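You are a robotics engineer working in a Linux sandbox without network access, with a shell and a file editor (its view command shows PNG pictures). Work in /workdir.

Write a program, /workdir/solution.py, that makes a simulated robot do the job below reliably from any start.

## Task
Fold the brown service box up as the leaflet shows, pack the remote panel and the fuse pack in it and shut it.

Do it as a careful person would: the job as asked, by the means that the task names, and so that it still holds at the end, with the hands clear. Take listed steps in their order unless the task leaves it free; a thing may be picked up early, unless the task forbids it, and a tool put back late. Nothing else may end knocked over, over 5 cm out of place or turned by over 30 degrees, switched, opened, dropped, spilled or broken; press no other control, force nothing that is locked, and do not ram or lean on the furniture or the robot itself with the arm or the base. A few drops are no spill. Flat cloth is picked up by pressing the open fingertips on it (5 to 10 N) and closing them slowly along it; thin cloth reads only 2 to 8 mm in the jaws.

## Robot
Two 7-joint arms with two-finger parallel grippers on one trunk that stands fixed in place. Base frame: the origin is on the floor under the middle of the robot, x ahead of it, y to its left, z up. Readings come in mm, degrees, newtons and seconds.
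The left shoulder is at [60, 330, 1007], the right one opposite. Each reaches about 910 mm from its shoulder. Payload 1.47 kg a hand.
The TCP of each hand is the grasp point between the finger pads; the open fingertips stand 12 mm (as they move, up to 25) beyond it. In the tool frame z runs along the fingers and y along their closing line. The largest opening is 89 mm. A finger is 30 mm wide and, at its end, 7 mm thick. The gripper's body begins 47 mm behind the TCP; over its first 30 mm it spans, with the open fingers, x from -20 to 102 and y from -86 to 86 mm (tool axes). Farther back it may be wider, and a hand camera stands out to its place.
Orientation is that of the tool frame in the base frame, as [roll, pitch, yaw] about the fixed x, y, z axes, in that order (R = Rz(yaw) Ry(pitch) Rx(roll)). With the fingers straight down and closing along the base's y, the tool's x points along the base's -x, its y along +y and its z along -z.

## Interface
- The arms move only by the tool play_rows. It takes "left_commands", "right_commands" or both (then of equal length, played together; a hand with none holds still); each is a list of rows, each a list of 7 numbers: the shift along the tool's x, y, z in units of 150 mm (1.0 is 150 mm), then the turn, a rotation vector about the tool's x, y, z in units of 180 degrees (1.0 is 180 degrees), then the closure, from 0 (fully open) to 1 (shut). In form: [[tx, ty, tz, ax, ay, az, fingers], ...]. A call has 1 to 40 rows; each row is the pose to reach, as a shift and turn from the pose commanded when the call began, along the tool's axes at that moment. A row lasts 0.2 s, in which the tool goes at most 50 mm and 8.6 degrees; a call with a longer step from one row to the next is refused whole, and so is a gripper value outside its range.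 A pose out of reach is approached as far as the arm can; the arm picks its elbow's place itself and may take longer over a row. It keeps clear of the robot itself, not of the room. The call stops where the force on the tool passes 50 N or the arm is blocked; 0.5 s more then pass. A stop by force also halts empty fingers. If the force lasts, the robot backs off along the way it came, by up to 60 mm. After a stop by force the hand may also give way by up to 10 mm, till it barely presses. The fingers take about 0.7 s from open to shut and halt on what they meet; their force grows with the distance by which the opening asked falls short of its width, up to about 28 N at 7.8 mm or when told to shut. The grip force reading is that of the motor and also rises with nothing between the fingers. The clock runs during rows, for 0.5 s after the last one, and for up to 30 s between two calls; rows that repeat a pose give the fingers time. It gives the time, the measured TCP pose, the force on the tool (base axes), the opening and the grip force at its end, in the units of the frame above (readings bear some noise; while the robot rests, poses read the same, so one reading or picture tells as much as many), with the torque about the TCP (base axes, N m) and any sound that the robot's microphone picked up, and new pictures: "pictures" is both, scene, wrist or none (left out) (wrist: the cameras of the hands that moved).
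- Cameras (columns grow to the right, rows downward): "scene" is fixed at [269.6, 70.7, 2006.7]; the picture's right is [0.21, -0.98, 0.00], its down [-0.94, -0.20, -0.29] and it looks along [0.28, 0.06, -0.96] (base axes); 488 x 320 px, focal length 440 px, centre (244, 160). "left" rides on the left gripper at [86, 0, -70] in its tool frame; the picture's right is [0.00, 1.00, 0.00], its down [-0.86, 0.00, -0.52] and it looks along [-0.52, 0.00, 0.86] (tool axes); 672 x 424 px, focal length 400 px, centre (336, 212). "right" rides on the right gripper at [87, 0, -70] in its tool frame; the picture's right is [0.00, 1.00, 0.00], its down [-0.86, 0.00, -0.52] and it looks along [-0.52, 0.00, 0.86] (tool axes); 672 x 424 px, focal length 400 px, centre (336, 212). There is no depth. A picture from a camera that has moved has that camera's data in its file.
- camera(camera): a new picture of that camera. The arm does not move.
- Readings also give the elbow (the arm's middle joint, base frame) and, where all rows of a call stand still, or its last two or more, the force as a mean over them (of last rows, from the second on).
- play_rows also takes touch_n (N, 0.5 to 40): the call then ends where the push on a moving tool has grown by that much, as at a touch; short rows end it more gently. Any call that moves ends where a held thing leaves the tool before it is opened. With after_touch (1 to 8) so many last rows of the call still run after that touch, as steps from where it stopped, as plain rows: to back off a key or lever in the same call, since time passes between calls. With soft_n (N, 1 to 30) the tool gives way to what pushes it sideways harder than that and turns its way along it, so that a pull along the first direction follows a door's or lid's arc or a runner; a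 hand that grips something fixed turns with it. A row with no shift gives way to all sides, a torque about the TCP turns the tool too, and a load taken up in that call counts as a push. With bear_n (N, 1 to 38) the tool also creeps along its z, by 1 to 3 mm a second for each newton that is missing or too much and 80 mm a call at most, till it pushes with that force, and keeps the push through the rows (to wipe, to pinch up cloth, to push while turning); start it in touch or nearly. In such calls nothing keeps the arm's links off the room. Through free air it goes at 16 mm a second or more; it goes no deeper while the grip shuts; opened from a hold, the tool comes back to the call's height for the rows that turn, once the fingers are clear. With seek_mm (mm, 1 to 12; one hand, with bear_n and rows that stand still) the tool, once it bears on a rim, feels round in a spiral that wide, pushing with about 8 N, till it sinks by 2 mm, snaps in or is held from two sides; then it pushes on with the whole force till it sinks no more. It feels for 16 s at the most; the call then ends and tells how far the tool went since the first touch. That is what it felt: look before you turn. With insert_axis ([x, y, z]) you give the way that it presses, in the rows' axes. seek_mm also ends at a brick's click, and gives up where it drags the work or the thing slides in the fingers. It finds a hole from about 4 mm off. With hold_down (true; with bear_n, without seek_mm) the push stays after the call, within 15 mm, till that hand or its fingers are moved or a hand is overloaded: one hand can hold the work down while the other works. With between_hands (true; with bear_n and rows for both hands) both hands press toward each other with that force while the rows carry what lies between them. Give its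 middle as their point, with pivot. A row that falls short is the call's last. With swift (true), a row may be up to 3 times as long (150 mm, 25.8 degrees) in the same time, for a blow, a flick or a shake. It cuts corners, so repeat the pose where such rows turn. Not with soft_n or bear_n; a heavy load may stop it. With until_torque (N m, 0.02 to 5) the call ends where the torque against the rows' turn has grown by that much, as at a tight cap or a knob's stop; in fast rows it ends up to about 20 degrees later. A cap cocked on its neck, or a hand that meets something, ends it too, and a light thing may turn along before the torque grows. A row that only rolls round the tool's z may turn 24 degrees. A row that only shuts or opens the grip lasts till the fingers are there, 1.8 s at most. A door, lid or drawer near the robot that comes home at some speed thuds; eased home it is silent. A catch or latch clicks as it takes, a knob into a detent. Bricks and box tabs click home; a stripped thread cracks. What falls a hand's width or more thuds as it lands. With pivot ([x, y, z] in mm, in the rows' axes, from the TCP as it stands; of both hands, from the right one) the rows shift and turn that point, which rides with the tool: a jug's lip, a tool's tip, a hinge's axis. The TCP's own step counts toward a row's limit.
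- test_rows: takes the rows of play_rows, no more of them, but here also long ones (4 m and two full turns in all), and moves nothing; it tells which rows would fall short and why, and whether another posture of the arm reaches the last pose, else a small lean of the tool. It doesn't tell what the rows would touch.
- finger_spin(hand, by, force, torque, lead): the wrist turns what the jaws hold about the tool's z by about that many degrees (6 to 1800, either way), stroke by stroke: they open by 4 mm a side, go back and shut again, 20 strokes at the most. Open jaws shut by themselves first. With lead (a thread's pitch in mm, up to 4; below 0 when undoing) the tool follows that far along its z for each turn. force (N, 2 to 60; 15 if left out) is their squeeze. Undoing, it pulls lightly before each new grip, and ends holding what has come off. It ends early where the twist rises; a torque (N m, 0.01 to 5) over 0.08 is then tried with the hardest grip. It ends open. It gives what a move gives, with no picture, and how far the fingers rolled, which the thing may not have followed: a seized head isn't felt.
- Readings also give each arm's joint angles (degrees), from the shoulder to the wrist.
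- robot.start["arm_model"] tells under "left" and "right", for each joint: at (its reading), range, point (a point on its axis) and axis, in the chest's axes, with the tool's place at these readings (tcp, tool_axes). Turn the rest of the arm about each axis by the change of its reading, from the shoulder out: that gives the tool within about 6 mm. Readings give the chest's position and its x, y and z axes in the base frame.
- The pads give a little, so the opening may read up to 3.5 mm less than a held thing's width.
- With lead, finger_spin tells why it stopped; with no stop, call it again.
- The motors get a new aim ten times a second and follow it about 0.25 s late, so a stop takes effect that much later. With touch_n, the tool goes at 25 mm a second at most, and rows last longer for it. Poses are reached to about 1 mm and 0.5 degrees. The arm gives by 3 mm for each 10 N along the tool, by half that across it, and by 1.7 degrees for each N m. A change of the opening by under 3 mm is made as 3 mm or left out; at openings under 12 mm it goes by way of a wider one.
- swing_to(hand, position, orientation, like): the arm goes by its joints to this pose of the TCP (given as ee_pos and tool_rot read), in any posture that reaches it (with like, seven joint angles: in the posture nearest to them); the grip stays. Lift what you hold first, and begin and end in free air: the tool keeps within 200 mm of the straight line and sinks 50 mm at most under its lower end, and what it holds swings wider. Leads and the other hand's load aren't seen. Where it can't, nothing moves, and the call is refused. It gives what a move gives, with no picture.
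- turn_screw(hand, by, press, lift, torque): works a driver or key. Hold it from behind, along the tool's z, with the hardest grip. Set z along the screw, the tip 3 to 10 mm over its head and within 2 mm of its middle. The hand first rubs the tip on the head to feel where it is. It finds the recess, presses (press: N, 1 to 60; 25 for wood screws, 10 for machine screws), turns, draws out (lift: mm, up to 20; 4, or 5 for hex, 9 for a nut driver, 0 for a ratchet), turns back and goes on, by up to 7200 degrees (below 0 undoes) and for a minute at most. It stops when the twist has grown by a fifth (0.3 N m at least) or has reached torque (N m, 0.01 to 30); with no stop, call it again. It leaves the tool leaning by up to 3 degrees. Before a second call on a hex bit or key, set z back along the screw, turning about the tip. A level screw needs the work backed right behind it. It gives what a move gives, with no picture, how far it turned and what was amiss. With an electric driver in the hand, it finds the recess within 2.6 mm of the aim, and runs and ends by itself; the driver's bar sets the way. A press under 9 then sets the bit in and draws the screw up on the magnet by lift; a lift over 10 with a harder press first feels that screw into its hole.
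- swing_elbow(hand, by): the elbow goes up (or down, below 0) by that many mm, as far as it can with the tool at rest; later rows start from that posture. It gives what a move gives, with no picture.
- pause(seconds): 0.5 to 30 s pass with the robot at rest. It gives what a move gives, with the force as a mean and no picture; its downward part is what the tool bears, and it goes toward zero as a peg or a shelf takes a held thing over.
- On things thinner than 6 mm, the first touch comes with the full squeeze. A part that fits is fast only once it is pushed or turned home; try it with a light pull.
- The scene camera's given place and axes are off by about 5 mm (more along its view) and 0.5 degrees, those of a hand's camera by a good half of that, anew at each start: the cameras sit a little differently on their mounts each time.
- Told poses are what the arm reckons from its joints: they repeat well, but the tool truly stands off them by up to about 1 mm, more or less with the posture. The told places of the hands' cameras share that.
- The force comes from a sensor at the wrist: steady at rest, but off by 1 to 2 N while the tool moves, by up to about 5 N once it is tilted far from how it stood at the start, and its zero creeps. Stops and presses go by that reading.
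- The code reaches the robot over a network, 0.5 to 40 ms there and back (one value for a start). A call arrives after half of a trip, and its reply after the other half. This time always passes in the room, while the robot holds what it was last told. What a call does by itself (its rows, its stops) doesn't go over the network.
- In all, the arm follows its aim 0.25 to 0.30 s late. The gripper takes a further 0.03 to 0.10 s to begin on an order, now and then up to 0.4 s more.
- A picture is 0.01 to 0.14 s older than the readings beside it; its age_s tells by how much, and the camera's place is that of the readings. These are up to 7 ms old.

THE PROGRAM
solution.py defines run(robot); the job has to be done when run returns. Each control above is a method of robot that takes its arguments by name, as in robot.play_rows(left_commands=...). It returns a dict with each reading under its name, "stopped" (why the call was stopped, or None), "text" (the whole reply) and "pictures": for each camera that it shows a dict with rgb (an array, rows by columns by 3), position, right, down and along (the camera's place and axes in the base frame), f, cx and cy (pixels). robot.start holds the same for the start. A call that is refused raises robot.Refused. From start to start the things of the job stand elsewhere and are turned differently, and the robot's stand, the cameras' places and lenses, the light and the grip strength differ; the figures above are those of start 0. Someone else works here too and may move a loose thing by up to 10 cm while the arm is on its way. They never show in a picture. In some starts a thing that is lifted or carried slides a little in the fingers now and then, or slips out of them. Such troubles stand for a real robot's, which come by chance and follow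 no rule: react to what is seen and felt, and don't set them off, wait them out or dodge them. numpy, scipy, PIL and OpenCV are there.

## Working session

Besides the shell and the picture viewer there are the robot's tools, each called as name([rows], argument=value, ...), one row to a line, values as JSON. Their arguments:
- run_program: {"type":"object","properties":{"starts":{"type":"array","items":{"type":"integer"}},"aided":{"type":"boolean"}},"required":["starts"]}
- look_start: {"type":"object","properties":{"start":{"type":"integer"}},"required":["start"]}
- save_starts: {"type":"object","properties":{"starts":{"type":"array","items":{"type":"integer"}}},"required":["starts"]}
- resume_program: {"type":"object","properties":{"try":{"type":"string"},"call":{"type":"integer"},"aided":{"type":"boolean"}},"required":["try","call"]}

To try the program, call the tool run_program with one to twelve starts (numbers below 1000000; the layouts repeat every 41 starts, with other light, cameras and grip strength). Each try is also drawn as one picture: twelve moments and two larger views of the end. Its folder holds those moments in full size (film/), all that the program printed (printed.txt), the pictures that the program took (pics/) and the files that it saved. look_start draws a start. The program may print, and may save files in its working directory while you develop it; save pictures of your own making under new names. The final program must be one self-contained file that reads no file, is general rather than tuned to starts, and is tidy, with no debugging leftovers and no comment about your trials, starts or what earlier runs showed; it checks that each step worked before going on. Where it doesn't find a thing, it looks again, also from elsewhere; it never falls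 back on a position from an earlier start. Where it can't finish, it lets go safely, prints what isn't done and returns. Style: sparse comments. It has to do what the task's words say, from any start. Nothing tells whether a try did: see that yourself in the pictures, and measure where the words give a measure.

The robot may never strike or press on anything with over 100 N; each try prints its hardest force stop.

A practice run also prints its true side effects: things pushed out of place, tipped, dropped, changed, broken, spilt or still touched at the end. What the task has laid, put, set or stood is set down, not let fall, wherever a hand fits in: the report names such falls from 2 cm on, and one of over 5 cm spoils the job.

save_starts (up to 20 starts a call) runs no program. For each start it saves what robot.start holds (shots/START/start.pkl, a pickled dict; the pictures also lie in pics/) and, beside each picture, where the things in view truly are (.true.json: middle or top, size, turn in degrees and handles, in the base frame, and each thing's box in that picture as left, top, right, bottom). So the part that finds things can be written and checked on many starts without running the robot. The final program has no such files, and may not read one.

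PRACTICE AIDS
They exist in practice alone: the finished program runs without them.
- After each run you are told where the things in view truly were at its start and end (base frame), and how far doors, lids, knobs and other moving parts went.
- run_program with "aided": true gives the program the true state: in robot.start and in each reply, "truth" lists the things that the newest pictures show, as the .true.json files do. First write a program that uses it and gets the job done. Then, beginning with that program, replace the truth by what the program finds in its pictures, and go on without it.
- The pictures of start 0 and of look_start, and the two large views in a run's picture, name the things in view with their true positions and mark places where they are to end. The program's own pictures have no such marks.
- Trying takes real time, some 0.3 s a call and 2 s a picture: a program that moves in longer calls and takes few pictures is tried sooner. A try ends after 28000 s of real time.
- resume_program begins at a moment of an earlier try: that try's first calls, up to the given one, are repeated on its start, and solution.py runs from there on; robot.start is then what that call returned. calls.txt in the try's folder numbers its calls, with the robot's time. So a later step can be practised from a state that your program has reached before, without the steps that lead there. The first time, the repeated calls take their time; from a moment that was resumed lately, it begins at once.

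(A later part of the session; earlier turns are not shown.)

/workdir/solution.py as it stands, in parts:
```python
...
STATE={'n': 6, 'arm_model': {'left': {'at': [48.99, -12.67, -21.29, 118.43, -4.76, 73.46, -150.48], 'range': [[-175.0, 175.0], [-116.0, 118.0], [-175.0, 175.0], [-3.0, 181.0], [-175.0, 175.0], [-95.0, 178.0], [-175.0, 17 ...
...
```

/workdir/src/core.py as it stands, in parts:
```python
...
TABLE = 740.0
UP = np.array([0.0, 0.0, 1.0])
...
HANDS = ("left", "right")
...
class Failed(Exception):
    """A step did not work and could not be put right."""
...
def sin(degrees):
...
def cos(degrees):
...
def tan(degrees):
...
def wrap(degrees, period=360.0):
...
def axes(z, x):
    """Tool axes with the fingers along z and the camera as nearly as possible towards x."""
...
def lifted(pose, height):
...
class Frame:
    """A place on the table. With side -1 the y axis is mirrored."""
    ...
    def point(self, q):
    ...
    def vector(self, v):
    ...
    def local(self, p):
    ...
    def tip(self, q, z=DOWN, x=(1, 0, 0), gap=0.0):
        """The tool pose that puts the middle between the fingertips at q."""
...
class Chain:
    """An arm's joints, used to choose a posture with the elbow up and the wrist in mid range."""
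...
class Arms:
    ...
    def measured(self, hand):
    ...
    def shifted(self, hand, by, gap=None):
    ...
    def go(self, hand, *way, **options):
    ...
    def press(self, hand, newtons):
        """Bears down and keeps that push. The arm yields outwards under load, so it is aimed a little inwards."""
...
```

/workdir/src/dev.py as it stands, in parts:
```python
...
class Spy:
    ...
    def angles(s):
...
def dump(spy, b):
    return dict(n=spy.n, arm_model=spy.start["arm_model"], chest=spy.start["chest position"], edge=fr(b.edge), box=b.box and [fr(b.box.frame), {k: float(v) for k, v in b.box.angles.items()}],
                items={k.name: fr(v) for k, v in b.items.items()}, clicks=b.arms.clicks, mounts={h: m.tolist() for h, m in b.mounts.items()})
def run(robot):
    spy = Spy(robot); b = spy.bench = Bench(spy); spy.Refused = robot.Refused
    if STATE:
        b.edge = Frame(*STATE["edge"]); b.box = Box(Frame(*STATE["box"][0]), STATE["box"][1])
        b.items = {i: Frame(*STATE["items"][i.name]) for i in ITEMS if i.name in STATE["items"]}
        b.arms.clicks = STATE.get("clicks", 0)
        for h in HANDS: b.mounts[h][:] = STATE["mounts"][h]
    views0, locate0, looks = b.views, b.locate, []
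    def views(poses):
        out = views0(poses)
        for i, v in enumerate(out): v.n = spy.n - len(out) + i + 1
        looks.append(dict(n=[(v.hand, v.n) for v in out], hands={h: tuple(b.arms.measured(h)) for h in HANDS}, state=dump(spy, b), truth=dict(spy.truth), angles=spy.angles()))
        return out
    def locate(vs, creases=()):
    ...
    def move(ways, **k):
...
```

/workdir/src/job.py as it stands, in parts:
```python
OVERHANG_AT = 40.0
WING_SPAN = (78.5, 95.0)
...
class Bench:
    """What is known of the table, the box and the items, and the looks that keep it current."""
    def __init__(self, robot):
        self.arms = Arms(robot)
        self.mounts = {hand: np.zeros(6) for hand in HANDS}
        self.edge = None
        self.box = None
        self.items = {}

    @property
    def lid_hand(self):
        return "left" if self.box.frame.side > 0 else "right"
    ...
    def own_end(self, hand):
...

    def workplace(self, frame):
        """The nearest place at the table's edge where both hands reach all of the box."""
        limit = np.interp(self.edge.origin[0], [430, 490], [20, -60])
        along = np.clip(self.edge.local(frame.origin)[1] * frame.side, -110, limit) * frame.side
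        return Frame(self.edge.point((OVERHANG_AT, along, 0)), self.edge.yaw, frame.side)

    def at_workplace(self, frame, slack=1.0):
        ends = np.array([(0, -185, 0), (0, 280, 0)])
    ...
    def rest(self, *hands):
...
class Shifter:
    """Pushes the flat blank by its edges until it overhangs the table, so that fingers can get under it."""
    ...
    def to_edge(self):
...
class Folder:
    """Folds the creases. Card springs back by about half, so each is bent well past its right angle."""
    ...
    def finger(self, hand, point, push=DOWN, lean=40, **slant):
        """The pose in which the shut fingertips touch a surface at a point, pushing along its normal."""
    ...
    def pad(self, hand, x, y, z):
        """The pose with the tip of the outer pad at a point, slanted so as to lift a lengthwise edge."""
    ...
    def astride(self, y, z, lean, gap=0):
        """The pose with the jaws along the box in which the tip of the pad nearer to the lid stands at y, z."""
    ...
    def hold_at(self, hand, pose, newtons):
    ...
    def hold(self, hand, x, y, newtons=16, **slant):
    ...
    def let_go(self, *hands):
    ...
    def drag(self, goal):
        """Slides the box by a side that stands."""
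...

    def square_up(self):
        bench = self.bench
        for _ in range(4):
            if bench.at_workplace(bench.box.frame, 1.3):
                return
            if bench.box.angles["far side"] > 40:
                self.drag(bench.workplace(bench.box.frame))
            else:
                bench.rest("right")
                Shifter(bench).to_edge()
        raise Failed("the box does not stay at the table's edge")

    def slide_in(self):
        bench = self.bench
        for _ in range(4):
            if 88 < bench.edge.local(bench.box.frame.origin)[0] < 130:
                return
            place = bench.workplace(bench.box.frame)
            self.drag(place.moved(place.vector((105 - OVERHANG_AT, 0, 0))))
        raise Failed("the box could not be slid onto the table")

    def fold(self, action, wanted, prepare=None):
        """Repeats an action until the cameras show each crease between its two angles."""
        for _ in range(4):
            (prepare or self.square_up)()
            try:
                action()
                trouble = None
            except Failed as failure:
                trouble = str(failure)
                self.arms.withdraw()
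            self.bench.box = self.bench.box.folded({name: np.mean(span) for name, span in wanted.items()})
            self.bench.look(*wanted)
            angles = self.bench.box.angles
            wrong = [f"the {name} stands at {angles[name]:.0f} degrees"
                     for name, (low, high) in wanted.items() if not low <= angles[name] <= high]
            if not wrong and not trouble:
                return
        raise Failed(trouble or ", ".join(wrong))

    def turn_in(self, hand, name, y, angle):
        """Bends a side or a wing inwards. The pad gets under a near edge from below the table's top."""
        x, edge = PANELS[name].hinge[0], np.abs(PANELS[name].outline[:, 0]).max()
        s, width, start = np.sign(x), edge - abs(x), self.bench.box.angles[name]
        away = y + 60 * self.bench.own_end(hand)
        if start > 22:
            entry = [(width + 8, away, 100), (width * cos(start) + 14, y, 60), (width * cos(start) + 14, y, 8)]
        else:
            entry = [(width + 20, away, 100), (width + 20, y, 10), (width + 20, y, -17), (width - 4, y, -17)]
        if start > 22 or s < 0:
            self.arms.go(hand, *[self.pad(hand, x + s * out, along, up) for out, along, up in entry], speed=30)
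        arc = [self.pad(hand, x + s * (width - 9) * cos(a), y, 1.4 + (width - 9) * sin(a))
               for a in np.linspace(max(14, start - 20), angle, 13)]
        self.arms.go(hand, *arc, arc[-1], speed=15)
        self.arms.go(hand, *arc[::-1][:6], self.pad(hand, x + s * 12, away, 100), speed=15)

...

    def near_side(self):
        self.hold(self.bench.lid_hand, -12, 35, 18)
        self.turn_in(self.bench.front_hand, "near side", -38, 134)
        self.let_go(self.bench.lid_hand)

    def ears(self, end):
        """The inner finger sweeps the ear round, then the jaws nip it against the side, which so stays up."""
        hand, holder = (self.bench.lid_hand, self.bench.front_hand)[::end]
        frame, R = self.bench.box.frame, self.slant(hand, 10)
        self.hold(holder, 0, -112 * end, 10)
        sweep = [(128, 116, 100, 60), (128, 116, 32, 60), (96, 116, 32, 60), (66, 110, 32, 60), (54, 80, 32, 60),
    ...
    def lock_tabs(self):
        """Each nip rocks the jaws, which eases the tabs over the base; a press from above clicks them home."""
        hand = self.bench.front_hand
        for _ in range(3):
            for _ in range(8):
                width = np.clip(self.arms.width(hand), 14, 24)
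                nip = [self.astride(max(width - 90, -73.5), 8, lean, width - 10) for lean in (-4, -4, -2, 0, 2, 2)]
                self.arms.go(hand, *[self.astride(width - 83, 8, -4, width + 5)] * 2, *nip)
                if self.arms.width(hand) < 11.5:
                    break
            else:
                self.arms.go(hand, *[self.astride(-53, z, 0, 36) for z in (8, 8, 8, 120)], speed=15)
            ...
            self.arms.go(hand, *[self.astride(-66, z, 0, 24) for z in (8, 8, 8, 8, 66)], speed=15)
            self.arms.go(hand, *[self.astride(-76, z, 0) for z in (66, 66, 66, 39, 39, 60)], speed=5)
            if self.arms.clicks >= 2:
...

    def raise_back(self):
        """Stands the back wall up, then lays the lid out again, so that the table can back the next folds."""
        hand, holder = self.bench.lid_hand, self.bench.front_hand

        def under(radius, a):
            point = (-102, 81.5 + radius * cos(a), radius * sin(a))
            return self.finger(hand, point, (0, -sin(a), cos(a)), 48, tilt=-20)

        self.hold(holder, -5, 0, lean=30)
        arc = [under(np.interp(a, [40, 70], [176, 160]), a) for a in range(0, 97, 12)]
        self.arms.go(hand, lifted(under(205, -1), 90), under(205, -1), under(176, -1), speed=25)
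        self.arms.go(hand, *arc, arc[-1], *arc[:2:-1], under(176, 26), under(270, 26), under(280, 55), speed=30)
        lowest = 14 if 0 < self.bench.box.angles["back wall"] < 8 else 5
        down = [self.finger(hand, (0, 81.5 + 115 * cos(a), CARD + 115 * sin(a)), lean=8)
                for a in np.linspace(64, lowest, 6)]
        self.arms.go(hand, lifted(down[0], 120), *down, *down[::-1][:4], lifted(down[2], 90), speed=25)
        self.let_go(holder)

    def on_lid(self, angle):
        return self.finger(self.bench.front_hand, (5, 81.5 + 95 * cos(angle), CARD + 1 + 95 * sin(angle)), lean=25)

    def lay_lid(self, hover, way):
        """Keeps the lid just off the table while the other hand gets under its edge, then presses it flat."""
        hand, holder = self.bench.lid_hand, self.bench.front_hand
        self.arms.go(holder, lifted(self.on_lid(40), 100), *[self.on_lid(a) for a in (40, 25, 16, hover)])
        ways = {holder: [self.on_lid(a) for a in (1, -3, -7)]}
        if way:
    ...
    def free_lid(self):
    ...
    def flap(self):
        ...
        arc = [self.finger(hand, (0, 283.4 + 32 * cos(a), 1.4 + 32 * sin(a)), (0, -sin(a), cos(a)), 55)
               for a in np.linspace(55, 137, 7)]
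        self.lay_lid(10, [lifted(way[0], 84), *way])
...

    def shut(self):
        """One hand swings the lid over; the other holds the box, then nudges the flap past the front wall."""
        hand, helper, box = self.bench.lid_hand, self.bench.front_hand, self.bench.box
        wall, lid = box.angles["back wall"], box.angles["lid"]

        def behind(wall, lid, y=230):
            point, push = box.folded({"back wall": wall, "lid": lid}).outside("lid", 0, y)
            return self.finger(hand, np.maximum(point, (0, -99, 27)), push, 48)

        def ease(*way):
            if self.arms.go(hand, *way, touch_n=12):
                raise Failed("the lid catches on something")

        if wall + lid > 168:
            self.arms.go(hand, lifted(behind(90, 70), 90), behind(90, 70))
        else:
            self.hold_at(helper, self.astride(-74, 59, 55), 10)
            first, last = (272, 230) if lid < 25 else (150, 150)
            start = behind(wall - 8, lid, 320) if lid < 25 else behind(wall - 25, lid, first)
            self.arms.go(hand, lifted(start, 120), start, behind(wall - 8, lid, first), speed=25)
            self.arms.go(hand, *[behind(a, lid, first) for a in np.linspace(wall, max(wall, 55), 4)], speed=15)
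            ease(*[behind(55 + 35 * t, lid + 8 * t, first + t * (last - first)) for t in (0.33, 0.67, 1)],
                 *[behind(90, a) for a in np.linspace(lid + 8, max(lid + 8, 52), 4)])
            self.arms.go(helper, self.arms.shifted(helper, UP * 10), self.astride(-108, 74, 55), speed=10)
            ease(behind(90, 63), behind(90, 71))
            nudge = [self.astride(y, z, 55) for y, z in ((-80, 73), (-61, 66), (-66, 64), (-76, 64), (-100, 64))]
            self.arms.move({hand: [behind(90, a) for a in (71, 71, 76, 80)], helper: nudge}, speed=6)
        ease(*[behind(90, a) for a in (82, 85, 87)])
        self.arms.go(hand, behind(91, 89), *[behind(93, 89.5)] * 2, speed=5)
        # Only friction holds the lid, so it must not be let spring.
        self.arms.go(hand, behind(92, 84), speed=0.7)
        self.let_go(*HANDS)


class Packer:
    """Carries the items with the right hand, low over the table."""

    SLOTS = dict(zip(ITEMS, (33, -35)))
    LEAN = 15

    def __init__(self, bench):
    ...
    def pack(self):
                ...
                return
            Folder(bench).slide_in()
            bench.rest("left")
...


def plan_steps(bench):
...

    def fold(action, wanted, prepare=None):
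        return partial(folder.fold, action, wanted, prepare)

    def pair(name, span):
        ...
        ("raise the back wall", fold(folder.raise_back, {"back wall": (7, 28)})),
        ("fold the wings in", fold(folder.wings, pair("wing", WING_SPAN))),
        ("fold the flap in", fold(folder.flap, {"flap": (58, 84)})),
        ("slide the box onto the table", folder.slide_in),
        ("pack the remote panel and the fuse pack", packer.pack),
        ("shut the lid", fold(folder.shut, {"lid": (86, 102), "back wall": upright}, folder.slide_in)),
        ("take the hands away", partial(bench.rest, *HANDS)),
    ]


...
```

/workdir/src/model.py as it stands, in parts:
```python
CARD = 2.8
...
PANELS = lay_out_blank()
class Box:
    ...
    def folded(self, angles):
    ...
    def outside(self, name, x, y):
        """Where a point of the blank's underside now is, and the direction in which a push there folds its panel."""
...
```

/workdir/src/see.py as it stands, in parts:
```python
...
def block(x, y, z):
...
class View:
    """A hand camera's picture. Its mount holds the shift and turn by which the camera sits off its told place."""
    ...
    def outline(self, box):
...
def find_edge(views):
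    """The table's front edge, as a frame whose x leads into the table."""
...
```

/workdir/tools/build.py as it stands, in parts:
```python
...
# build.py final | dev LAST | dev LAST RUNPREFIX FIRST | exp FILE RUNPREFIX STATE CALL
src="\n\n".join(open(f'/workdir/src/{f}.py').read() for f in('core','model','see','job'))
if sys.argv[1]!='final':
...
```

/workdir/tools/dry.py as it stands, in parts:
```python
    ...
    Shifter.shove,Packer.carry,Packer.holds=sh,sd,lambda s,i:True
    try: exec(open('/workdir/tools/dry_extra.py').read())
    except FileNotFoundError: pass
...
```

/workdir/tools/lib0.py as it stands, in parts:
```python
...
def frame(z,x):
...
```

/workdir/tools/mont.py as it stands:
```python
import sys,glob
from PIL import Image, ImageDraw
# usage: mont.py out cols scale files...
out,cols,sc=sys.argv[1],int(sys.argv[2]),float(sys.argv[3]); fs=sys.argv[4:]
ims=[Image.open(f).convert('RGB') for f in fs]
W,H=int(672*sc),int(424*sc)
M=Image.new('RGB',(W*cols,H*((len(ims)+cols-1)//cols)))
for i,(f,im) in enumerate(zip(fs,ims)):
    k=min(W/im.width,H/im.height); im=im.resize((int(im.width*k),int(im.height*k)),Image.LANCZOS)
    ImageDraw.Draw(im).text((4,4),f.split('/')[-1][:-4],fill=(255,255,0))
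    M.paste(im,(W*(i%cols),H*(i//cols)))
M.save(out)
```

View /workdir/runs/041_start6/film.png

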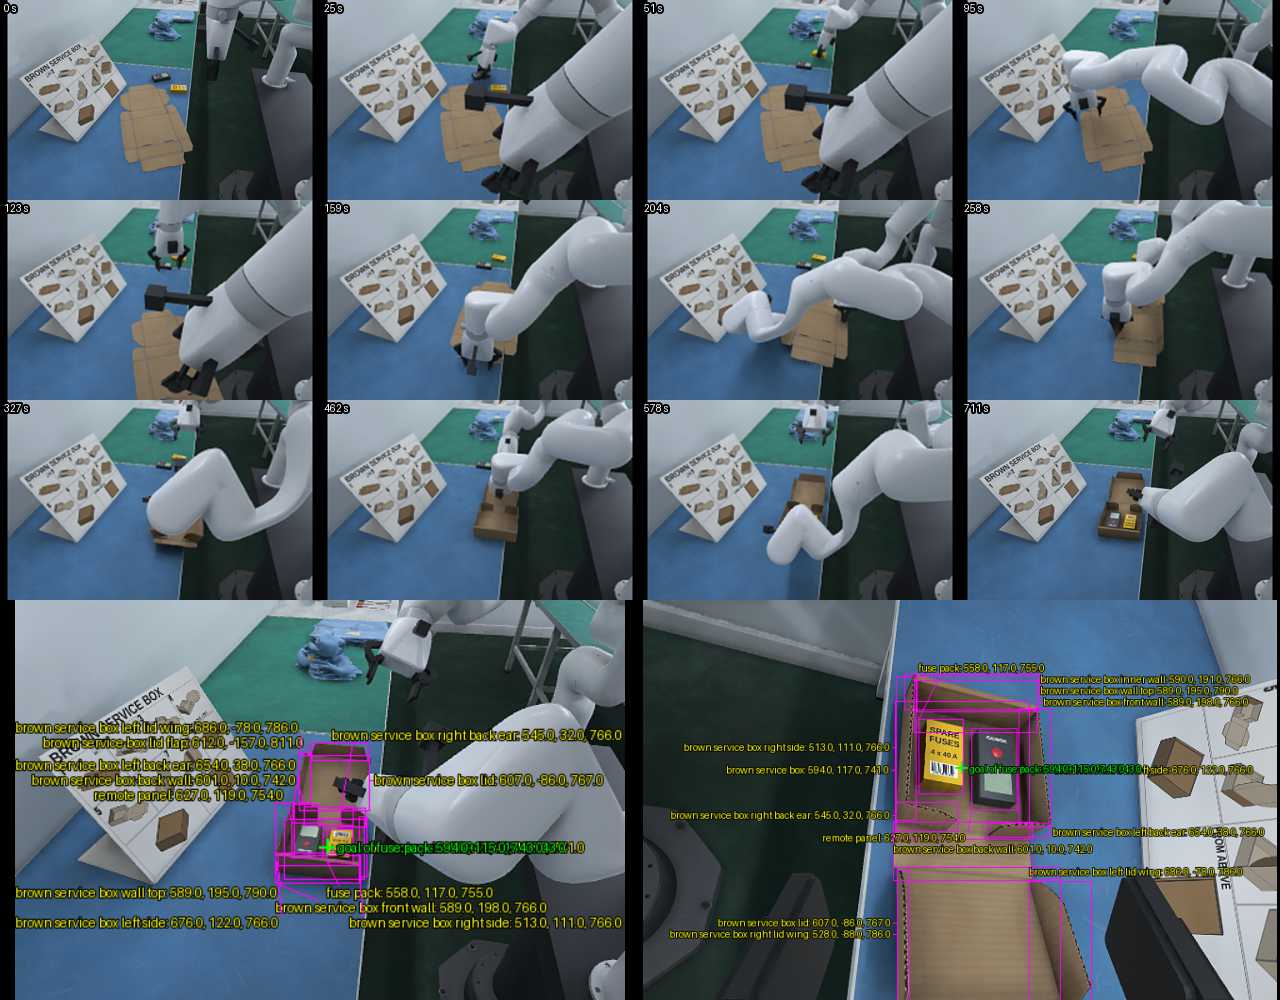

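```bash
cd /workdir && ls runs | tail -30 | tr '\n' ' '; tools/lg 034_start0 11 11; tools/lg 031_start22 11 11;  tools/lg 040 
```

```text
017_start22 018_start22 019_start22 020_start22 021_start22 022_start22 023_start22 024_start22 025_start22 026_start22 027_start22 028_start22 029_start22 030_start22 031_start22 032_start0 032_start36 033_start0 034_start0 035_start0 036_start0 037_start0 038_start0 039_start0 040_start0 041_start2 041_start36 041_start37 041_start6 042_start36 == 11 raise the back wall (call 162)
165 raise_back l(-110 256 -19) g0 
166 raise_back l(-103 252 218) g0 Ns=89 Fs=89 Nbe=84 Fbe=84 bw=31 
167 raise_back l(0 157 169) g0 lid=-3 bw=12 
  LOOK 171 True q=0.99 at 500.9 -25.6 -1.7 err -0.1 1.4 0.3  fw=88/90 bw=11/12 Fs=87/89 Ns=86/89
== 12 fold the wings in (call 172)
173 lay_lid r(5 189 21) g0 wt=81 fw=90 iw=98 lid=-3 Nfe=90 Ffe=90 Ns=89 Fs=89 bw=12 Fbe=84 Nbe=84 tilt=3 
174 lay_lid l(117 246 27) g50 
175 lay_lid l(90 245 25) g50 
176 lay_lid l(87 247 24) g50 F(3 2 -5) r(5 191 8) g0 F(-6 -4 15) lid=0 Fw=23 tilt=13 
177 lay_lid r(5 190 8) g0 F(-8 -5 23) 
178 turn_in l(25 244 32) g50 F(1 1 3) Fw=166 
179 turn_in l(65 306 116) g50 Fw=87 
180 turn_in l(-93 244 3) g50 F(-6 2 -1) 
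181 turn_in l(-25 244 35) g50 F(-3 -1 2) Nw=164 
182 turn_in l(-66 304 120) g50 Nw=85 
183 free_lid r(6 165 154) g0 bw=15 tilt=0 
  LOOK 186 True q=0.95 at 501.3 -24.5 -1.3 err -0.7 1.5 -0.3  fw=88/90 bw=15/15 Fs=87/89 Fw=84/87 Ns=86/89 Nw=81/85
== 13 fold the flap in (call 187)
188 lay_lid r(5 188 25) g0 tilt=4 
189 lay_lid l(0 348 14) g0 
190 lay_lid l(-0 315 14) g0 
191 lay_lid l(-1 306 13) g0 F(1 4 -1) r(5 190 9) g0 F(-7 -5 17) flap=58 tilt=15 
192 lay_lid r(5 191 8) g0 F(-8 -7 24) flap=63 
193 flap l(1 254 35) g0 F(-0 4 -0) flap=136 
194 flap l(-0 303 100) g0 flap=70 
195 free_lid r(5 166 154) g0 tilt=0 
  LOOK 197 True q=0.98 at 500.9 -24.5 -1.5 err -1.1 0.5 -0.5  fw=89/90 bw=15/15 flap=68/70 Fs=87/89 Fw=84/87 Ns=86/89 Nw=82/85
== 14 slide the box onto the table (call 198)
199 drag r(-86 -10 60) g36 
200 drag r(-36 -1 22) g3 G25 tilt=3 
201 drag r(-44 -32 138) g30 tilt=0 
  LOOK 203 True q=0.97 at 546.1 -27.8 -2.5 err -0.9 1.2 -0.5  fw=89/90 bw=16/16 flap=68/70 Fs=86/89 Fw=84/87 Ns=86/89 Nw=82/85
== 15 pack the remote panel and the fuse pack (call 204)
  LOOK 206 True q=0.97 at 545.9 -28.0 -2.4 err -1.1 1.0 -0.4  fw=89/90 bw=15/16 flap=68/70 Fs=86/89 Fw=83/87 Ns=86/89 Nw=82/85
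215 pick r(93 -336 34) g72 
216 pick r(93 -336 8) g72 
217 pick r(93 -336 16) g50 G28 
  LOOK 220 True q=0.98 at 546.3 -30.0 -2.7 err -0.7 -1.0 -0.7 edge 464/-2.1 
222 carry r(33 0 37) g50 G28 
223 carry r(33 1 7) g50 G27 TOUCH@3
224 carry r(32 1 139) g59 
  LOOK 228 True q=0.97 at 546.3 -28.3 -2.3 err -0.7 0.7 -0.3  fw=89/90 bw=15/16 flap=67/70 Fs=86/89 Fw=83/87 Ns=86/89 Nw=82/85
237 pick r(172 -433 35) g68 
238 pick r(171 -433 8) g68 
239 pick r(172 -433 16) g45 G21 
  LOOK 242 True q=0.98 at 546.4 -29.6 -2.6 err -0.6 -0.6 -0.6 edge 464/-2.1 
244 carry r(-37 0 37) g45 G21 
245 carry r(-36 1 8) g45 G22 TOUCH@3
246 carry r(-37 0 141) g55 
  LOOK 249 True q=0.97 at 545.4 -28.4 -2.5 err -0.6 1.6 -0.5  fw=89/90 bw=15/16 flap=68/70 Fs=86/89 Fw=84/87 Ns=86/89 Nw=81/85
== 16 shut the lid (call 250)
253 shut l(1 272 16) g0 
254 shut l(-1 202 146) g0 lid=3 Nbe=86 
255 ease l(-1 -2 122) g0 lid=50 bw=90 
256 shut r(-1 -109 73) g0 Fbe=90 Nbe=90 
257 ease l(-1 -21 95) g0 lid=70 Nw=87 
258 shut l(-1 -25 80) g0 r(-0 -101 63) g0 flap=92 lid=84 bw=87 
259 ease l(-0 -26 69) g0 flap=90 lid=89 
260 shut l(-0 -27 58) g0 F(-2 0 5) flap=86 lid=94 
261 shut l(-1 -26 71) g0 
  LOOK 265 True q=0.96 at 544.9 -28.8 -2.5 err -1.1 0.2 -0.5  fw=91/90 bw=86/88 lid=89/95 flap=66/85 Fs=87/90 Fw=85/88 Ns=88/90 Nw=81/88
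== 17 take the hands away (call 266)
== 18 END (call 267)
268 run 
269 run 
  LOOK 271 True q=0.97 at 544.7 -29.0 -2.6 err -1.3 0.0 -0.6  fw=91/90 bw=86/88 lid=90/95 flap=66/85 Fs=87/90 Fw=86/88 Ns=88/90 Nw=81/88
```

```bash
cd /workdir
cat tools/plan.py | head -12; cat > /tmp/t.py <<'E'
for _f in ('core','model'): exec(open(f'/workdir/src/{_f}.py').read())
import pickle
st=pickle.load(open('/workdir/shots/0/start.pkl','rb')); ch=Chain(st['arm_model']['right'],np.array(st['chest position']))
print(np.round(ch.points), np.round(ch.axes,2), st['arm_model']['right']['range'])
M={(45,-28,0):[205,205,220,265,295,220],(45,-28,90):[0,0,250,265,310,205],(60,-28,0):[235,235,280,310,235,235],(70,-28,0):[235,235,280,265,235,235],(50,0,-15):[190,190,190,220,205,190],(78,0,0):[235]*6,(10,0,32):[0,0,0,190,235,220],(30,0,0):[0,0,0,220,220,190]}
for (lean,tilt,z),xs in M.items():
    R=axes((-tan(tilt),tan(lean),-1),(0,1,0)); o=[]
    for x,y in zip(xs,(80,0,-80,-160,-240,-320)):
        p=Frame((0,0),0).tip((x or 175,y,z),R[:,2],R[:,0]); a,b,c=(p.p-ch.shoulder)@p.R
        w=p.p-246*p.R[:,2]
        o.append(f"{'*' if not x else ''}{np.hypot(np.hypot(a,b)-76,c-246):.0f}({w[0]:.0f},{w[1]:.0f},{w[2]:.0f})")
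    print(lean,tilt,z,*o)
E
python3 /tmp/t.py
```

```text
# offline test of the push planner on the saved starts (ideal pushes, scene picture for clearance)
import time,sys,pickle,json,glob
for _f in ('core','model','see','job'): exec(compile(open(f'/workdir/src/{_f}.py').read(),f'/workdir/src/{_f}.py','exec'))
class R: pass
C0=clearance
for n in map(int,sys.argv[1:] or range(41)):
    r=R(); r.start=pickle.load(open(f'/workdir/shots/{n}/start.pkl','rb')); b=Bench(r)
    T={t['name']:t for f in glob.glob(f'/workdir/shots/{n}/pics/*scene.true.json') for t in (lambda j:j if isinstance(j,list) else j['things'])(json.load(open(f)))}
    v=View('scene',r.start['pictures']['scene'],{h:b.arms.measured(h) for h in HANDS},np.zeros(6)); b.edge=find_edge([v]); t=T['brown service box']
    if not b.edge: print(n,'no edge'); continue
    fl=abs(wrap(t['yaw']-b.edge.yaw))>90; b.box=Box(Frame(t['centre'],wrap(t['yaw']+180*fl),-1 if fl else 1))
    for k in('remote panel','fuse pack'):
[[  60. -330. 1007.]
 [  60. -330. 1007.]
 [  -3. -286. 1290.]
 [  40. -314. 1303.]
 [ 334. -504. 1328.]
 [ 334. -504. 1328.]
 [ 397. -546. 1231.]] [[ 0.    0.    1.  ]
 [ 0.57  0.82  0.  ]
 [-0.21  0.15  0.97]
 [ 0.55  0.84 -0.01]
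 [ 0.83 -0.54 -0.15]
 [ 0.55  0.84  0.  ]
 [ 0.    0.   -1.  ]] [[-175.0, 175.0], [-116.0, 118.0], [-175.0, 175.0], [-3.0, 181.0], [-175.0, 175.0], [-95.0, 178.0], [-175.0, 175.0]]
45 -28 0 230(110,-99,919) 178(110,-179,919) 137(125,-259,919) 96(170,-339,919) 116(200,-419,919) 127(125,-499,919)
45 -28 90 *183(80,-99,1009) *110(80,-179,1009) 79(155,-259,1009) 43(170,-339,1009) 103(215,-419,1009) 120(110,-499,1009)
60 -28 0 247(165,-147,871) 180(165,-227,871) 151(210,-307,871) 161(240,-387,871) 144(165,-467,871) 206(165,-547,871)
70 -28 0 238(187,-171,831) 182(187,-251,831) 177(232,-331,831) 173(217,-411,831) 197(187,-491,831) 257(187,-571,831)
50 0 -15 233(190,-128,899) 172(190,-208,899) 121(190,-288,899) 123(220,-368,899) 140(205,-448,899) 189(190,-528,899)
78 0 0 253(235,-185,796) 213(235,-265,796) 199(235,-345,796) 215(235,-425,796) 257(235,-505,796) 314(235,-585,796)
10 0 32 *306(175,33,1039) *231(175,-47,1039) *159(175,-127,1039) 106(190,-207,1039) 108(235,-287,1039) 95(220,-367,1039)
30 0 0 *240(175,-56,975) *170(175,-136,975) *108(175,-216,975) 96(220,-296,975) 94(220,-376,975) 110(190,-456,975)
```

```bash
cd /workdir && cat > /tmp/t.py <<'E'
import time,sys,pickle,json,glob
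for _f in ('core','model','see','job'): exec(compile(open(f'/workdir/src/{_f}.py').read(),f'/workdir/src/{_f}.py','exec'))
class R: pass
o=[]
for n in range(43):
    r=R(); r.start=pickle.load(open(f'/workdir/shots/{n}/start.pkl','rb')); b=Bench(r)
    T={t['name']:t for f in glob.glob(f'/workdir/shots/{n}/pics/*scene.true.json') for t in (lambda j:j if isinstance(j,list) else j['things'])(json.load(open(f)))}
    v=View('scene',r.start['pictures']['scene'],{h:b.arms.measured(h) for h in HANDS},np.zeros(6)); e=find_edge([v]); t=T['brown service box']
    o.append((e.origin[0] if e else 0,f"{n}:{e.origin[0]:.0f}/{e.yaw:.0f}{'R' if abs(wrap(t['yaw']))>90 else 'L'}" if e else f'{n}:?'))
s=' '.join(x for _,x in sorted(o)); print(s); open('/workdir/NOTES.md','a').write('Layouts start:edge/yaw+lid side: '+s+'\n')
E
python3 /tmp/t.py
```

```text
29:? 37:? 42:? 25:313/-0R 24:321/5L 36:322/-7R 21:323/-5R 7:325/-1L 15:326/-2L 17:326/5L 11:328/-4L 23:332/1R 10:341/2L 5:348/-0L 16:357/2R 2:357/-6R 18:363/-2R 28:366/-4R 39:369/5L 38:370/-1L 1:371/4R 8:372/-14R 3:373/-0R 30:376/3R 12:391/-6R 20:393/-0L 26:398/4L 33:399/2L 31:403/-5R 9:420/5R 22:437/5L 13:440/5R 32:441/7L 14:444/6L 4:451/-1L 41:461/-2L 0:468/-2L 34:471/4L 19:477/4L 27:479/5L 35:492/1L 6:502/3R 40:555/4L
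```

```bash
cd /workdir && cat > /tmp/t.py <<'E'
import time,sys,pickle,json,glob
for _f in ('core','model','see','job'): exec(compile(open(f'/workdir/src/{_f}.py').read(),f'/workdir/src/{_f}.py','exec'))
class R: pass
o=[]
for n in range(41):
    r=R(); r.start=pickle.load(open(f'/workdir/shots/{n}/start.pkl','rb')); b=Bench(r)
    T={t['name']:t for f in glob.glob(f'/workdir/shots/{n}/pics/*.true.json') for t in (lambda j:j if isinstance(j,list) else j['things'])(json.load(open(f)))}
    v=View('scene',r.start['pictures']['scene'],{h:b.arms.measured(h) for h in HANDS},np.zeros(6)); e=find_edge([v]); L=[t for k,t in T.items() if 'leaflet' in k]
    if e and L:
        t=L[0]; c=e.local(Frame(t['centre'],t['yaw']).point(block((-t['size'][0]/2,t['size'][0]/2),(-t['size'][1]/2,t['size'][1]/2),(0,)))); c=c[np.argsort(c[:,0])][:2]
        o.append((e.origin[0],f"{n}:{e.origin[0]:.0f} "+' '.join(f'({x:.0f},{y:.0f})' for x,y,_ in c)))
print(t); print('; '.join(x for _,x in sorted(o)))
E
python3 /tmp/t.py
```

```text
Traceback (most recent call last):
  File "/tmp/t.py", line 12, in <module>
    print(t); print('; '.join(x for _,x in sorted(o)))
          ^
NameError: name 't' is not defined. Did you mean: 'T'?
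```

```bash
cd /workdir && cat shots/*/pics/*.true.json | grep -o '"name": "[^"]*"' | sort | uniq -c | sort -rn | head -30
```

```text
    129 "name": "remote panel"
    129 "name": "brown service box"
    129 "name": "brown service box inside"
    123 "name": "fuse pack"
    123 "name": "brown service box wall top"
    123 "name": "brown service box front wall"
    123 "name": "brown service box back wall"
    117 "name": "brown service box lid"
    114 "name": "brown service box right side"
    114 "name": "brown service box left side"
    111 "name": "brown service box right back ear"
    111 "name": "brown service box left back ear"
    102 "name": "brown service box inner wall"
     99 "name": "brown service box left lid wing"
     93 "name": "brown service box right front ear"
     93 "name": "brown service box left front ear"
     78 "name": "brown service box right lid wing"
     66 "name": "brown service box lid flap"
```

```bash
cd /workdir && python3 tools/mont.py /tmp/m.png 4 0.7 $(for n in 25 24 21 7 15 17 11 23 40 8 29 3; do echo shots/$n/pics/000_scene.png; done)
```

```text
(no output)
```

View /tmp/m.png

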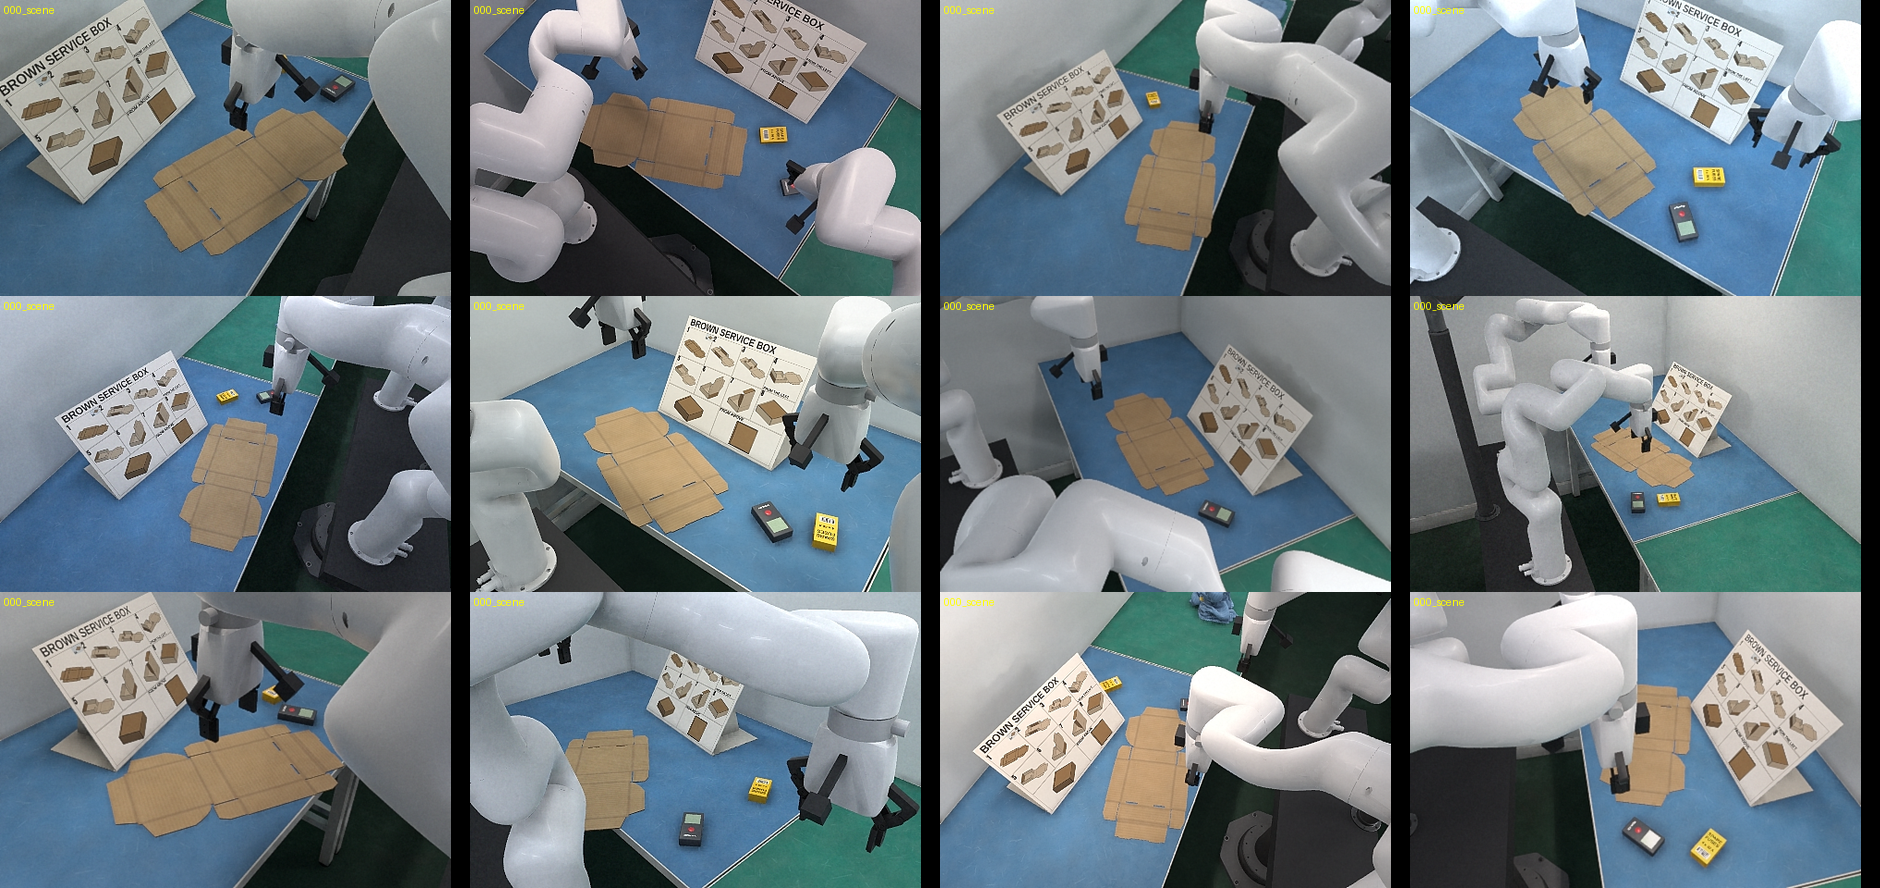

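```bash
cd /workdir && cp -r src /tmp/src_ctx4 && cat > tools/ed.py <<'E'
import re
class Ed:
    def __init__(s,f): s.f=f'/workdir/src/{f}.py'; s.t=open(s.f).read()
    def rep(s,a,b):
        assert s.t.count(a)==1,(s.t.count(a),a); s.t=s.t.replace(a,b); s.save()
    def fn(s,name,new):
        m=list(re.finditer(r'^( *)def '+name+r'\(',s.t,re.M)); assert len(m)==1,(name,len(m)); m=m[0]
        e=re.compile(r'\n+(?= {0,%d}\S|\Z)'%len(m[1])).search(s.t,m.end())
        s.t=s.t[:m.start()]+new.strip('\n')+s.t[e.start():] if new else s.t[:m.start()]+s.t[e.end():]; s.save()
    def save(s): open(s.f,'w').write(s.t)
E
cat > /tmp/e.py <<'E'
import sys; sys.path.insert(0,'/workdir/tools')
from ed import Ed
j=Ed('job')
j.rep("""        self.items = {}

""","""        self.items = {}
        self.depth = OVERHANG_AT

""")
j.fn('workplace','''
    def workplace(self, frame):
        """The nearest place along the table's edge where both hands reach all of the box, clear of the shoulders."""
        limits = [np.interp(self.edge.origin[0], (390, 430, 490), ys) for ys in ((40, -80, -110), (70, 20, -60))]
        along = np.clip(self.edge.local(frame.origin)[1] * frame.side, *limits) * frame.side
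        return Frame(self.edge.point((self.depth, along, 0)), self.edge.yaw, frame.side)
''')
j.fn('square_up','''
    def square_up(self):
        bench = self.bench
        for _ in range(4):
            if bench.at_workplace(bench.box.frame, 1.3 if bench.depth == OVERHANG_AT else 2.4):
                return
            if bench.box.angles["far side"] > 40:
                self.drag(bench.workplace(bench.box.frame))
            else:
                bench.rest("right")
                Shifter(bench).to_edge()
        raise Failed("the box does not stay in its place")
''')
j.fn('slide_in','''
    def slide_in(self):
        self.bench.depth = max(105, 460 - self.bench.edge.origin[0])
        self.square_up()
''')
j.rep("def fold(self, action, wanted, prepare=None):","def fold(self, action, wanted):")
j.rep("(prepare or self.square_up)()","self.square_up()")
j.fn('turn_in','''
    def turn_in(self, hand, name, y, angle):
        """Bends a side or a wing inwards. If it still lies flat, the pad has to be under its edge already."""
        x, edge = PANELS[name].hinge[0], np.abs(PANELS[name].outline[:, 0]).max()
        s, width, start = np.sign(x), edge - abs(x), self.bench.box.angles[name]
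        above = self.pad(hand, x + s * 12, y + 45 * self.bench.own_end(hand), 100)
        if start > 22:
            self.arms.go(hand, above, *[self.pad(hand, x + s * (width * cos(start) + 14), y, z) for z in (60, 8)],
                         speed=30)
        arc = [self.pad(hand, x + s * (width - 9) * cos(a), y, 1.4 + (width - 9) * sin(a))
               for a in np.linspace(max(14, start - 20), angle, 13)]
        self.arms.go(hand, *arc, arc[-1], speed=15)
        self.arms.go(hand, *arc[::-1][:6], above, speed=15)
''')
j.fn('near_side','''
    def near_side(self):
        hand, holder = self.bench.front_hand, self.bench.lid_hand
        self.hold(holder, -12, 35, 18)
        if self.bench.box.angles["near side"] <= 22:
            self.arms.go(hand, *[self.pad(hand, *point) for point in (
                (-60, -85, 100), (-120, -38, 45), (-148, -38, 10), (-148, -38, -17), (-127, -38, -17))], speed=30)
        self.turn_in(hand, "near side", -38, 134)
        self.let_go(holder)
''')
j.rep("(66, 66, 66, 39, 39, 60)","(66, 66, 66, 41.5, 41.5, 60)")
j.fn('raise_back','''
    def raise_back(self):
        """Pins the back wall down and tips the tray up against it; lifting the lid might bend the wrong crease."""
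        hand, holder = self.bench.front_hand, self.bench.lid_hand
        self.hold(holder, 0, 112, 14, lean=60)
        under = [self.finger(hand, (-66, y, z), UP, 50) for y, z in ((-104, 90), (-104, 20), (-104, -4), (-73, -4))]
        arc = [self.finger(hand, (np.interp(a, [15, 60], [-66, -10]), 81.5 - 152 * cos(a), 152 * sin(a)),
                           (0, sin(a), cos(a)), 50) for a in np.linspace(10, 88, 8)]
        self.arms.go(hand, *under, speed=25)
        self.arms.go(hand, *arc, arc[-1], speed=20)
        clear = self.finger(hand, (-30, -90, 95), UP, 50)
        self.arms.go(hand, *arc[:2:-1], clear, lifted(clear, 110), speed=25)
        self.arms.go(holder, *[self.finger(holder, (0, y, z), lean=60) for y, z in ((112, 10), (150, 90), (230, 200))],
                     speed=20)
        self.lay_open()

    def lay_open(self):
        """Lays the lid out again, so that the table can back the next folds."""
        hand, holder = self.bench.lid_hand, self.bench.front_hand
        self.arms.go(holder, *[self.finger(holder, (-5, y, z), lean=lean)
                               for y, z, lean in ((35, 190, 5), (35, 50, 5), (20, 10, 10), (0, 4, 30))], speed=20)
        self.arms.press(holder, 16)
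        down = [self.finger(hand, (0, 81.5 + 115 * cos(a), CARD + 115 * sin(a)), lean=8) for a in np.linspace(64, 5, 6)]
        self.arms.go(hand, lifted(down[0], 80), *down, *down[::-1][:4], lifted(down[2], 90), speed=25)
        self.let_go(holder)
''')
j.fn('wings','''
    def wing(self, name):
        """A wing must end nearly square, to pass inside the side and yet rub on it."""
        hand, angle = self.bench.lid_hand, self.bench.box.angles[name]
        way = [self.pad(hand, x * np.sign(PANELS[name].hinge[0]), 245, 6) for x in (138, 113, 113, 111, 108)]
        self.lay_lid(7, angle <= 22 and [lifted(way[0], 84), lifted(way[0], 24), *way])
        self.wing_bend[name] += 6 * (angle > 65)
        self.turn_in(hand, name, 245, self.wing_bend[name])
        self.free_lid()
''')
j.rep("np.linspace(55, 137, 7)","np.linspace(55, 124, 7)")
j.fn('shut','''
    def shut(self):
        """One hand swings the lid over; the other holds the box, then nudges the flap past the front wall."""
        hand, helper, box = self.bench.lid_hand, self.bench.front_hand, self.bench.box
        wall, lid = box.angles["back wall"], box.angles["lid"]

        def behind(wall, lid, y):
            point, push = box.folded({"back wall": wall, "lid": lid}).outside("lid", 0, y)
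            return self.finger(hand, np.maximum(point, (0, -99, 27)), push, 53)

        def raising(angle):
            """The finger goes as near to the hinge as the hand fits, so that the back wall rises, not the lid."""
            return behind(angle, lid, np.interp(angle + lid, (55, 68, 80, 92), (272, 225, 180, 150)))

        def closing(angle):
            return behind(90, angle, np.interp(angle, (0, 52, 71, 82), (150, 195, 210, 230)))

        def ease(*way):
            if self.arms.go(hand, *way, touch_n=14):
                raise Failed("the lid catches on something")

        if wall + lid > 168:
            self.arms.go(hand, lifted(closing(70), 90), closing(70))
        else:
            self.hold_at(helper, self.astride(-74, 59, 55), 12)
            if wall + lid < 60:
                entry = [behind(wall - 8, lid, 320), behind(wall - 8, lid, 272)]
            else:
                entry = [raising(wall)._replace(p=raising(wall).p + box.frame.vector((0, 70, 0)))]
            self.arms.go(hand, lifted(entry[0], 120), *entry, speed=25)
            ease(*map(raising, np.linspace(wall, 90, 12)), *map(closing, np.linspace(lid + 6, max(lid + 6, 52), 5)))
            self.arms.go(helper, self.arms.shifted(helper, UP * 10), self.astride(-108, 84, 55), speed=10)
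            ease(closing(63), closing(71))
            nudge = [self.astride(y, z, 55) for y, z in ((-83, 75), (-61, 66), (-66, 64), (-76, 64), (-100, 64))]
            self.arms.move({hand: [closing(a) for a in (71, 71, 76, 80)], helper: nudge}, speed=6)
        ease(*[closing(a) for a in (82, 85, 87)])
        self.arms.go(hand, behind(91, 89, 230), *[behind(93, 89.5, 230)] * 2, speed=5)
        # Only friction holds the lid, so it must not be let spring.
        self.arms.go(hand, behind(92, 84, 230), speed=0.7)
        self.let_go(*HANDS)
''')
j.rep("Folder(bench).slide_in()","Folder(bench).square_up()")
j.rep('''    def fold(action, wanted, prepare=None):
        return partial(folder.fold, action, wanted, prepare)''','''    def fold(action, wanted):
        return partial(folder.fold, action, wanted)''')
j.rep('''        ("fold the wings in", fold(folder.wings, pair("wing", WING_SPAN))),
        ("fold the flap in", fold(folder.flap, {"flap": (58, 84)})),
        ("slide the box onto the table", folder.slide_in),
''','''        ("fold the far wing in", fold(partial(folder.wing, "far wing"), {"far wing": WING_SPAN})),
        ("slide the box onto the table", folder.slide_in),
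        ("fold the near wing in", fold(partial(folder.wing, "near wing"), {"near wing": WING_SPAN})),
        ("fold the flap in", fold(folder.flap, {"flap": (50, 84)})),
''')
j.rep('"back wall": upright}, folder.slide_in))','"back wall": upright}))')
d=Ed('dev')
d.rep("clicks=b.arms.clicks,","clicks=b.arms.clicks, depth=float(b.depth),")
d.rep('b.arms.clicks = STATE.get("clicks", 0)','b.arms.clicks = STATE.get("clicks", 0); b.depth = STATE.get("depth", OVERHANG_AT)')
E
python3 /tmp/e.py; sed -i 's/k in(1,15)/k in(1,16)/; s/k not in(14,)/k not in(13,)/; s/k!=15/k!=16/' tools/sum
python3 tools/dry.py; grep -h "out of reach" runs/041_start36/log.txt | head -2
```

```text
490 184 calls 377 s  step:reach/hands/table 0:500/375/412 1:575/413/-4 2:499/700/265 3:624/278/-2 4:489/399/270 5:623/47/3 6:457/53/4 7:563/54/4 8:623/54/4 9:505/110/4 10:449/422/252 11:512/27/4 12:613/17/-7 13:503/219/19 14:549/19/-7 15:549/49/-7 16:572/314/-1 17:524/48/9 18:389/379/278
325 184 calls 384 s  step:reach/hands/table 0:500/375/359 1:425/413/-4 2:439/580/268 3:537/243/-2 4:431/447/267 5:478/47/3 6:340/53/4 7:443/54/4 8:417/54/4 9:340/110/4 10:340/422/252 11:457/27/4 12:475/17/-7 13:409/229/19 14:532/19/-7 15:532/49/-7 16:541/358/-1 17:528/48/9 18:523/379/245
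98 turn_in l(-92 -111 159) g56 q(56 -91 -82 181 -61 46 -55) left hand out of reach, approached as far as the arm can: row 6 (row 6: the arm would meet the robot's body; short by 28.0 mm and 4.0 degrees)
99 turn_in l(-92 -99 137) g50 q(59 -99 -96 181 -82 53 -48) left hand out of reach, approached as far as the arm can: row 2 (row 2: the arm would meet the robot's body; short by 6.0 mm and 0.0 degrees)
```

```bash
cd /workdir && cat > /tmp/e.py <<'E'
import sys; sys.path.insert(0,'/workdir/tools')
from ed import Ed
c=Ed('core')
c.rep('''                raise Failed(stop)
        return None
''','''                raise Failed(stop)
        for h, way in ways.items():
            missed = np.linalg.norm(self.measured(h).p - way[-1].p) > 12 and way[-1].p[2] < TABLE + 120
            if missed and f"{h} hand out of reach" in self.reply["text"]:
                raise Failed(f"the {h} hand does not reach its work")
        return None
''')
E
python3 /tmp/e.py; python3 tools/build.py dev 99 041_start6 11
```

```text
resume 041_start6 160
```

resume_program(try="041_start6", call=160, aided=true)

```text
start 6: the program ran to its end; ended at 740 s after 129 calls; force stops 0; side effects: none; picture: runs/043_start6/film.png
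truly, at the start (base frame, mm): brown service box middle [619.0, 156.0, 741.0], turned -154.0 degrees; remote panel middle [671.0, -224.0, 751.0], turned 124.0 degrees; brown service box inside top [620.0, 154.0, 743.0], turned -154.0 degrees; fuse pack middle [558.0, -133.0, 752.0], turned -80.0 degrees; brown service box right front ear middle [477.0, 206.0, 741.0], turned to -0.0 degrees (shut 90.0, open 0.0); brown service box right side middle [524.0, 109.0, 741.0], turned to 0.0 degrees (shut 90.0, open 0.0); brown service box front wall middle [573.0, 251.0, 741.0], turned to -0.0 degrees (shut 90.0, open 0.0); brown service box wall top middle [561.0, 276.0, 741.0], turned to -0.0 degrees (shut 90.0, open 0.0); brown service box right lid wing middle [625.0, -76.0, 741.0], turned to 0.0 degrees (shut 90.0, open 0.0); brown service box right back ear middle [570.0, 14.0, 741.0], turned to 0.0 degrees (shut 90.0, open 0.0); brown service box inner wall middle [549.0, 301.0, 741.0], turned to 0.0 degrees (shut 90.0, open 0.0); brown service box back wall middle [666.0, 60.0, 741.0], turned to -0.0 degrees (shut 90.0, open 0.0); brown service box left front ear middle [668.0, 299.0, 741.0], turned to -0.0 degrees (shut 90.0, open 0.0); brown service box lid middle [710.0, -31.0, 741.0], turned to 0.0 degrees (shut 90.0, open 0.0); brown service box left side middle [715.0, 202.0, 741.0], turned to -0.0 degrees (shut 90.0, open 0.0); brown service box lid flap middle [752.0, -118.0, 741.0], turned to 0.0 degrees (shut 90.0, open 0.0)
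truly, at the end (base frame, mm): brown service box wall top middle [582.0, 208.0, 791.0], turned to 80.6 degrees (shut 90.0, open 0.0); brown service box front wall middle [582.0, 211.0, 766.0], turned to 89.5 degrees (shut 90.0, open 0.0); brown service box inner wall middle [582.0, 204.0, 767.0], turned to 98.4 degrees (shut 90.0, open 0.0); brown service box lid flap middle [582.0, 201.0, 764.0], turned to 88.2 degrees (shut 90.0, open 0.0); brown service box right lid wing middle [511.0, 122.0, 768.0], turned to 89.3 degrees (shut 90.0, open 0.0); brown service box right side middle [506.0, 124.0, 766.0], turned to 89.4 degrees (shut 90.0, open 0.0); brown service box back wall middle [594.0, 48.0, 766.0], turned to 90.3 degrees (shut 90.0, open 0.0); brown service box lid middle [588.0, 125.0, 787.0], turned to 92.1 degrees (shut 90.0, open 0.0); brown service box left lid wing middle [665.0, 133.0, 768.0], turned to 87.9 degrees (shut 90.0, open 0.0); brown service box left side middle [669.0, 136.0, 766.0], turned to 89.4 degrees (shut 90.0, open 0.0)
truly, parts that move: brown service box right front ear turns from 90 (shut) to 0 (open) degrees: -0 at the start, -2.8 to 160.1 on the way, 89.6 at the end; brown service box right side turns from 90 (shut) to 0 (open) degrees: 0 at the start, -0.1 to 136.1 on the way, 89.4 at the end; brown service box front wall turns from 90 (shut) to 0 (open) degrees: -0 at the start, -0 to 90 on the way, 89.5 at the end; brown service box wall top turns from 90 (shut) to 0 (open) degrees: -0 at the start, -0 to 96.6 on the way, 80.6 at the end; brown service box right lid wing turns from 90 (shut) to 0 (open) degrees: 0 at the start, 0 to 169.7 on the way, 89.3 at the end; brown service box right back ear turns from 90 (shut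) to 0 (open) degrees: 0 at the start, -2.8 to 160.6 on the way, 89.8 at the end; brown service box inner wall turns from 90 (shut) to 0 (open) degrees: 0 at the start, 0 to 110.3 on the way, 98.4 at the end; brown service box back wall turns from 90 (shut) to 0 (open) degrees: -0 at the start, -0.2 to 90.5 on the way, 90.3 at the end
```

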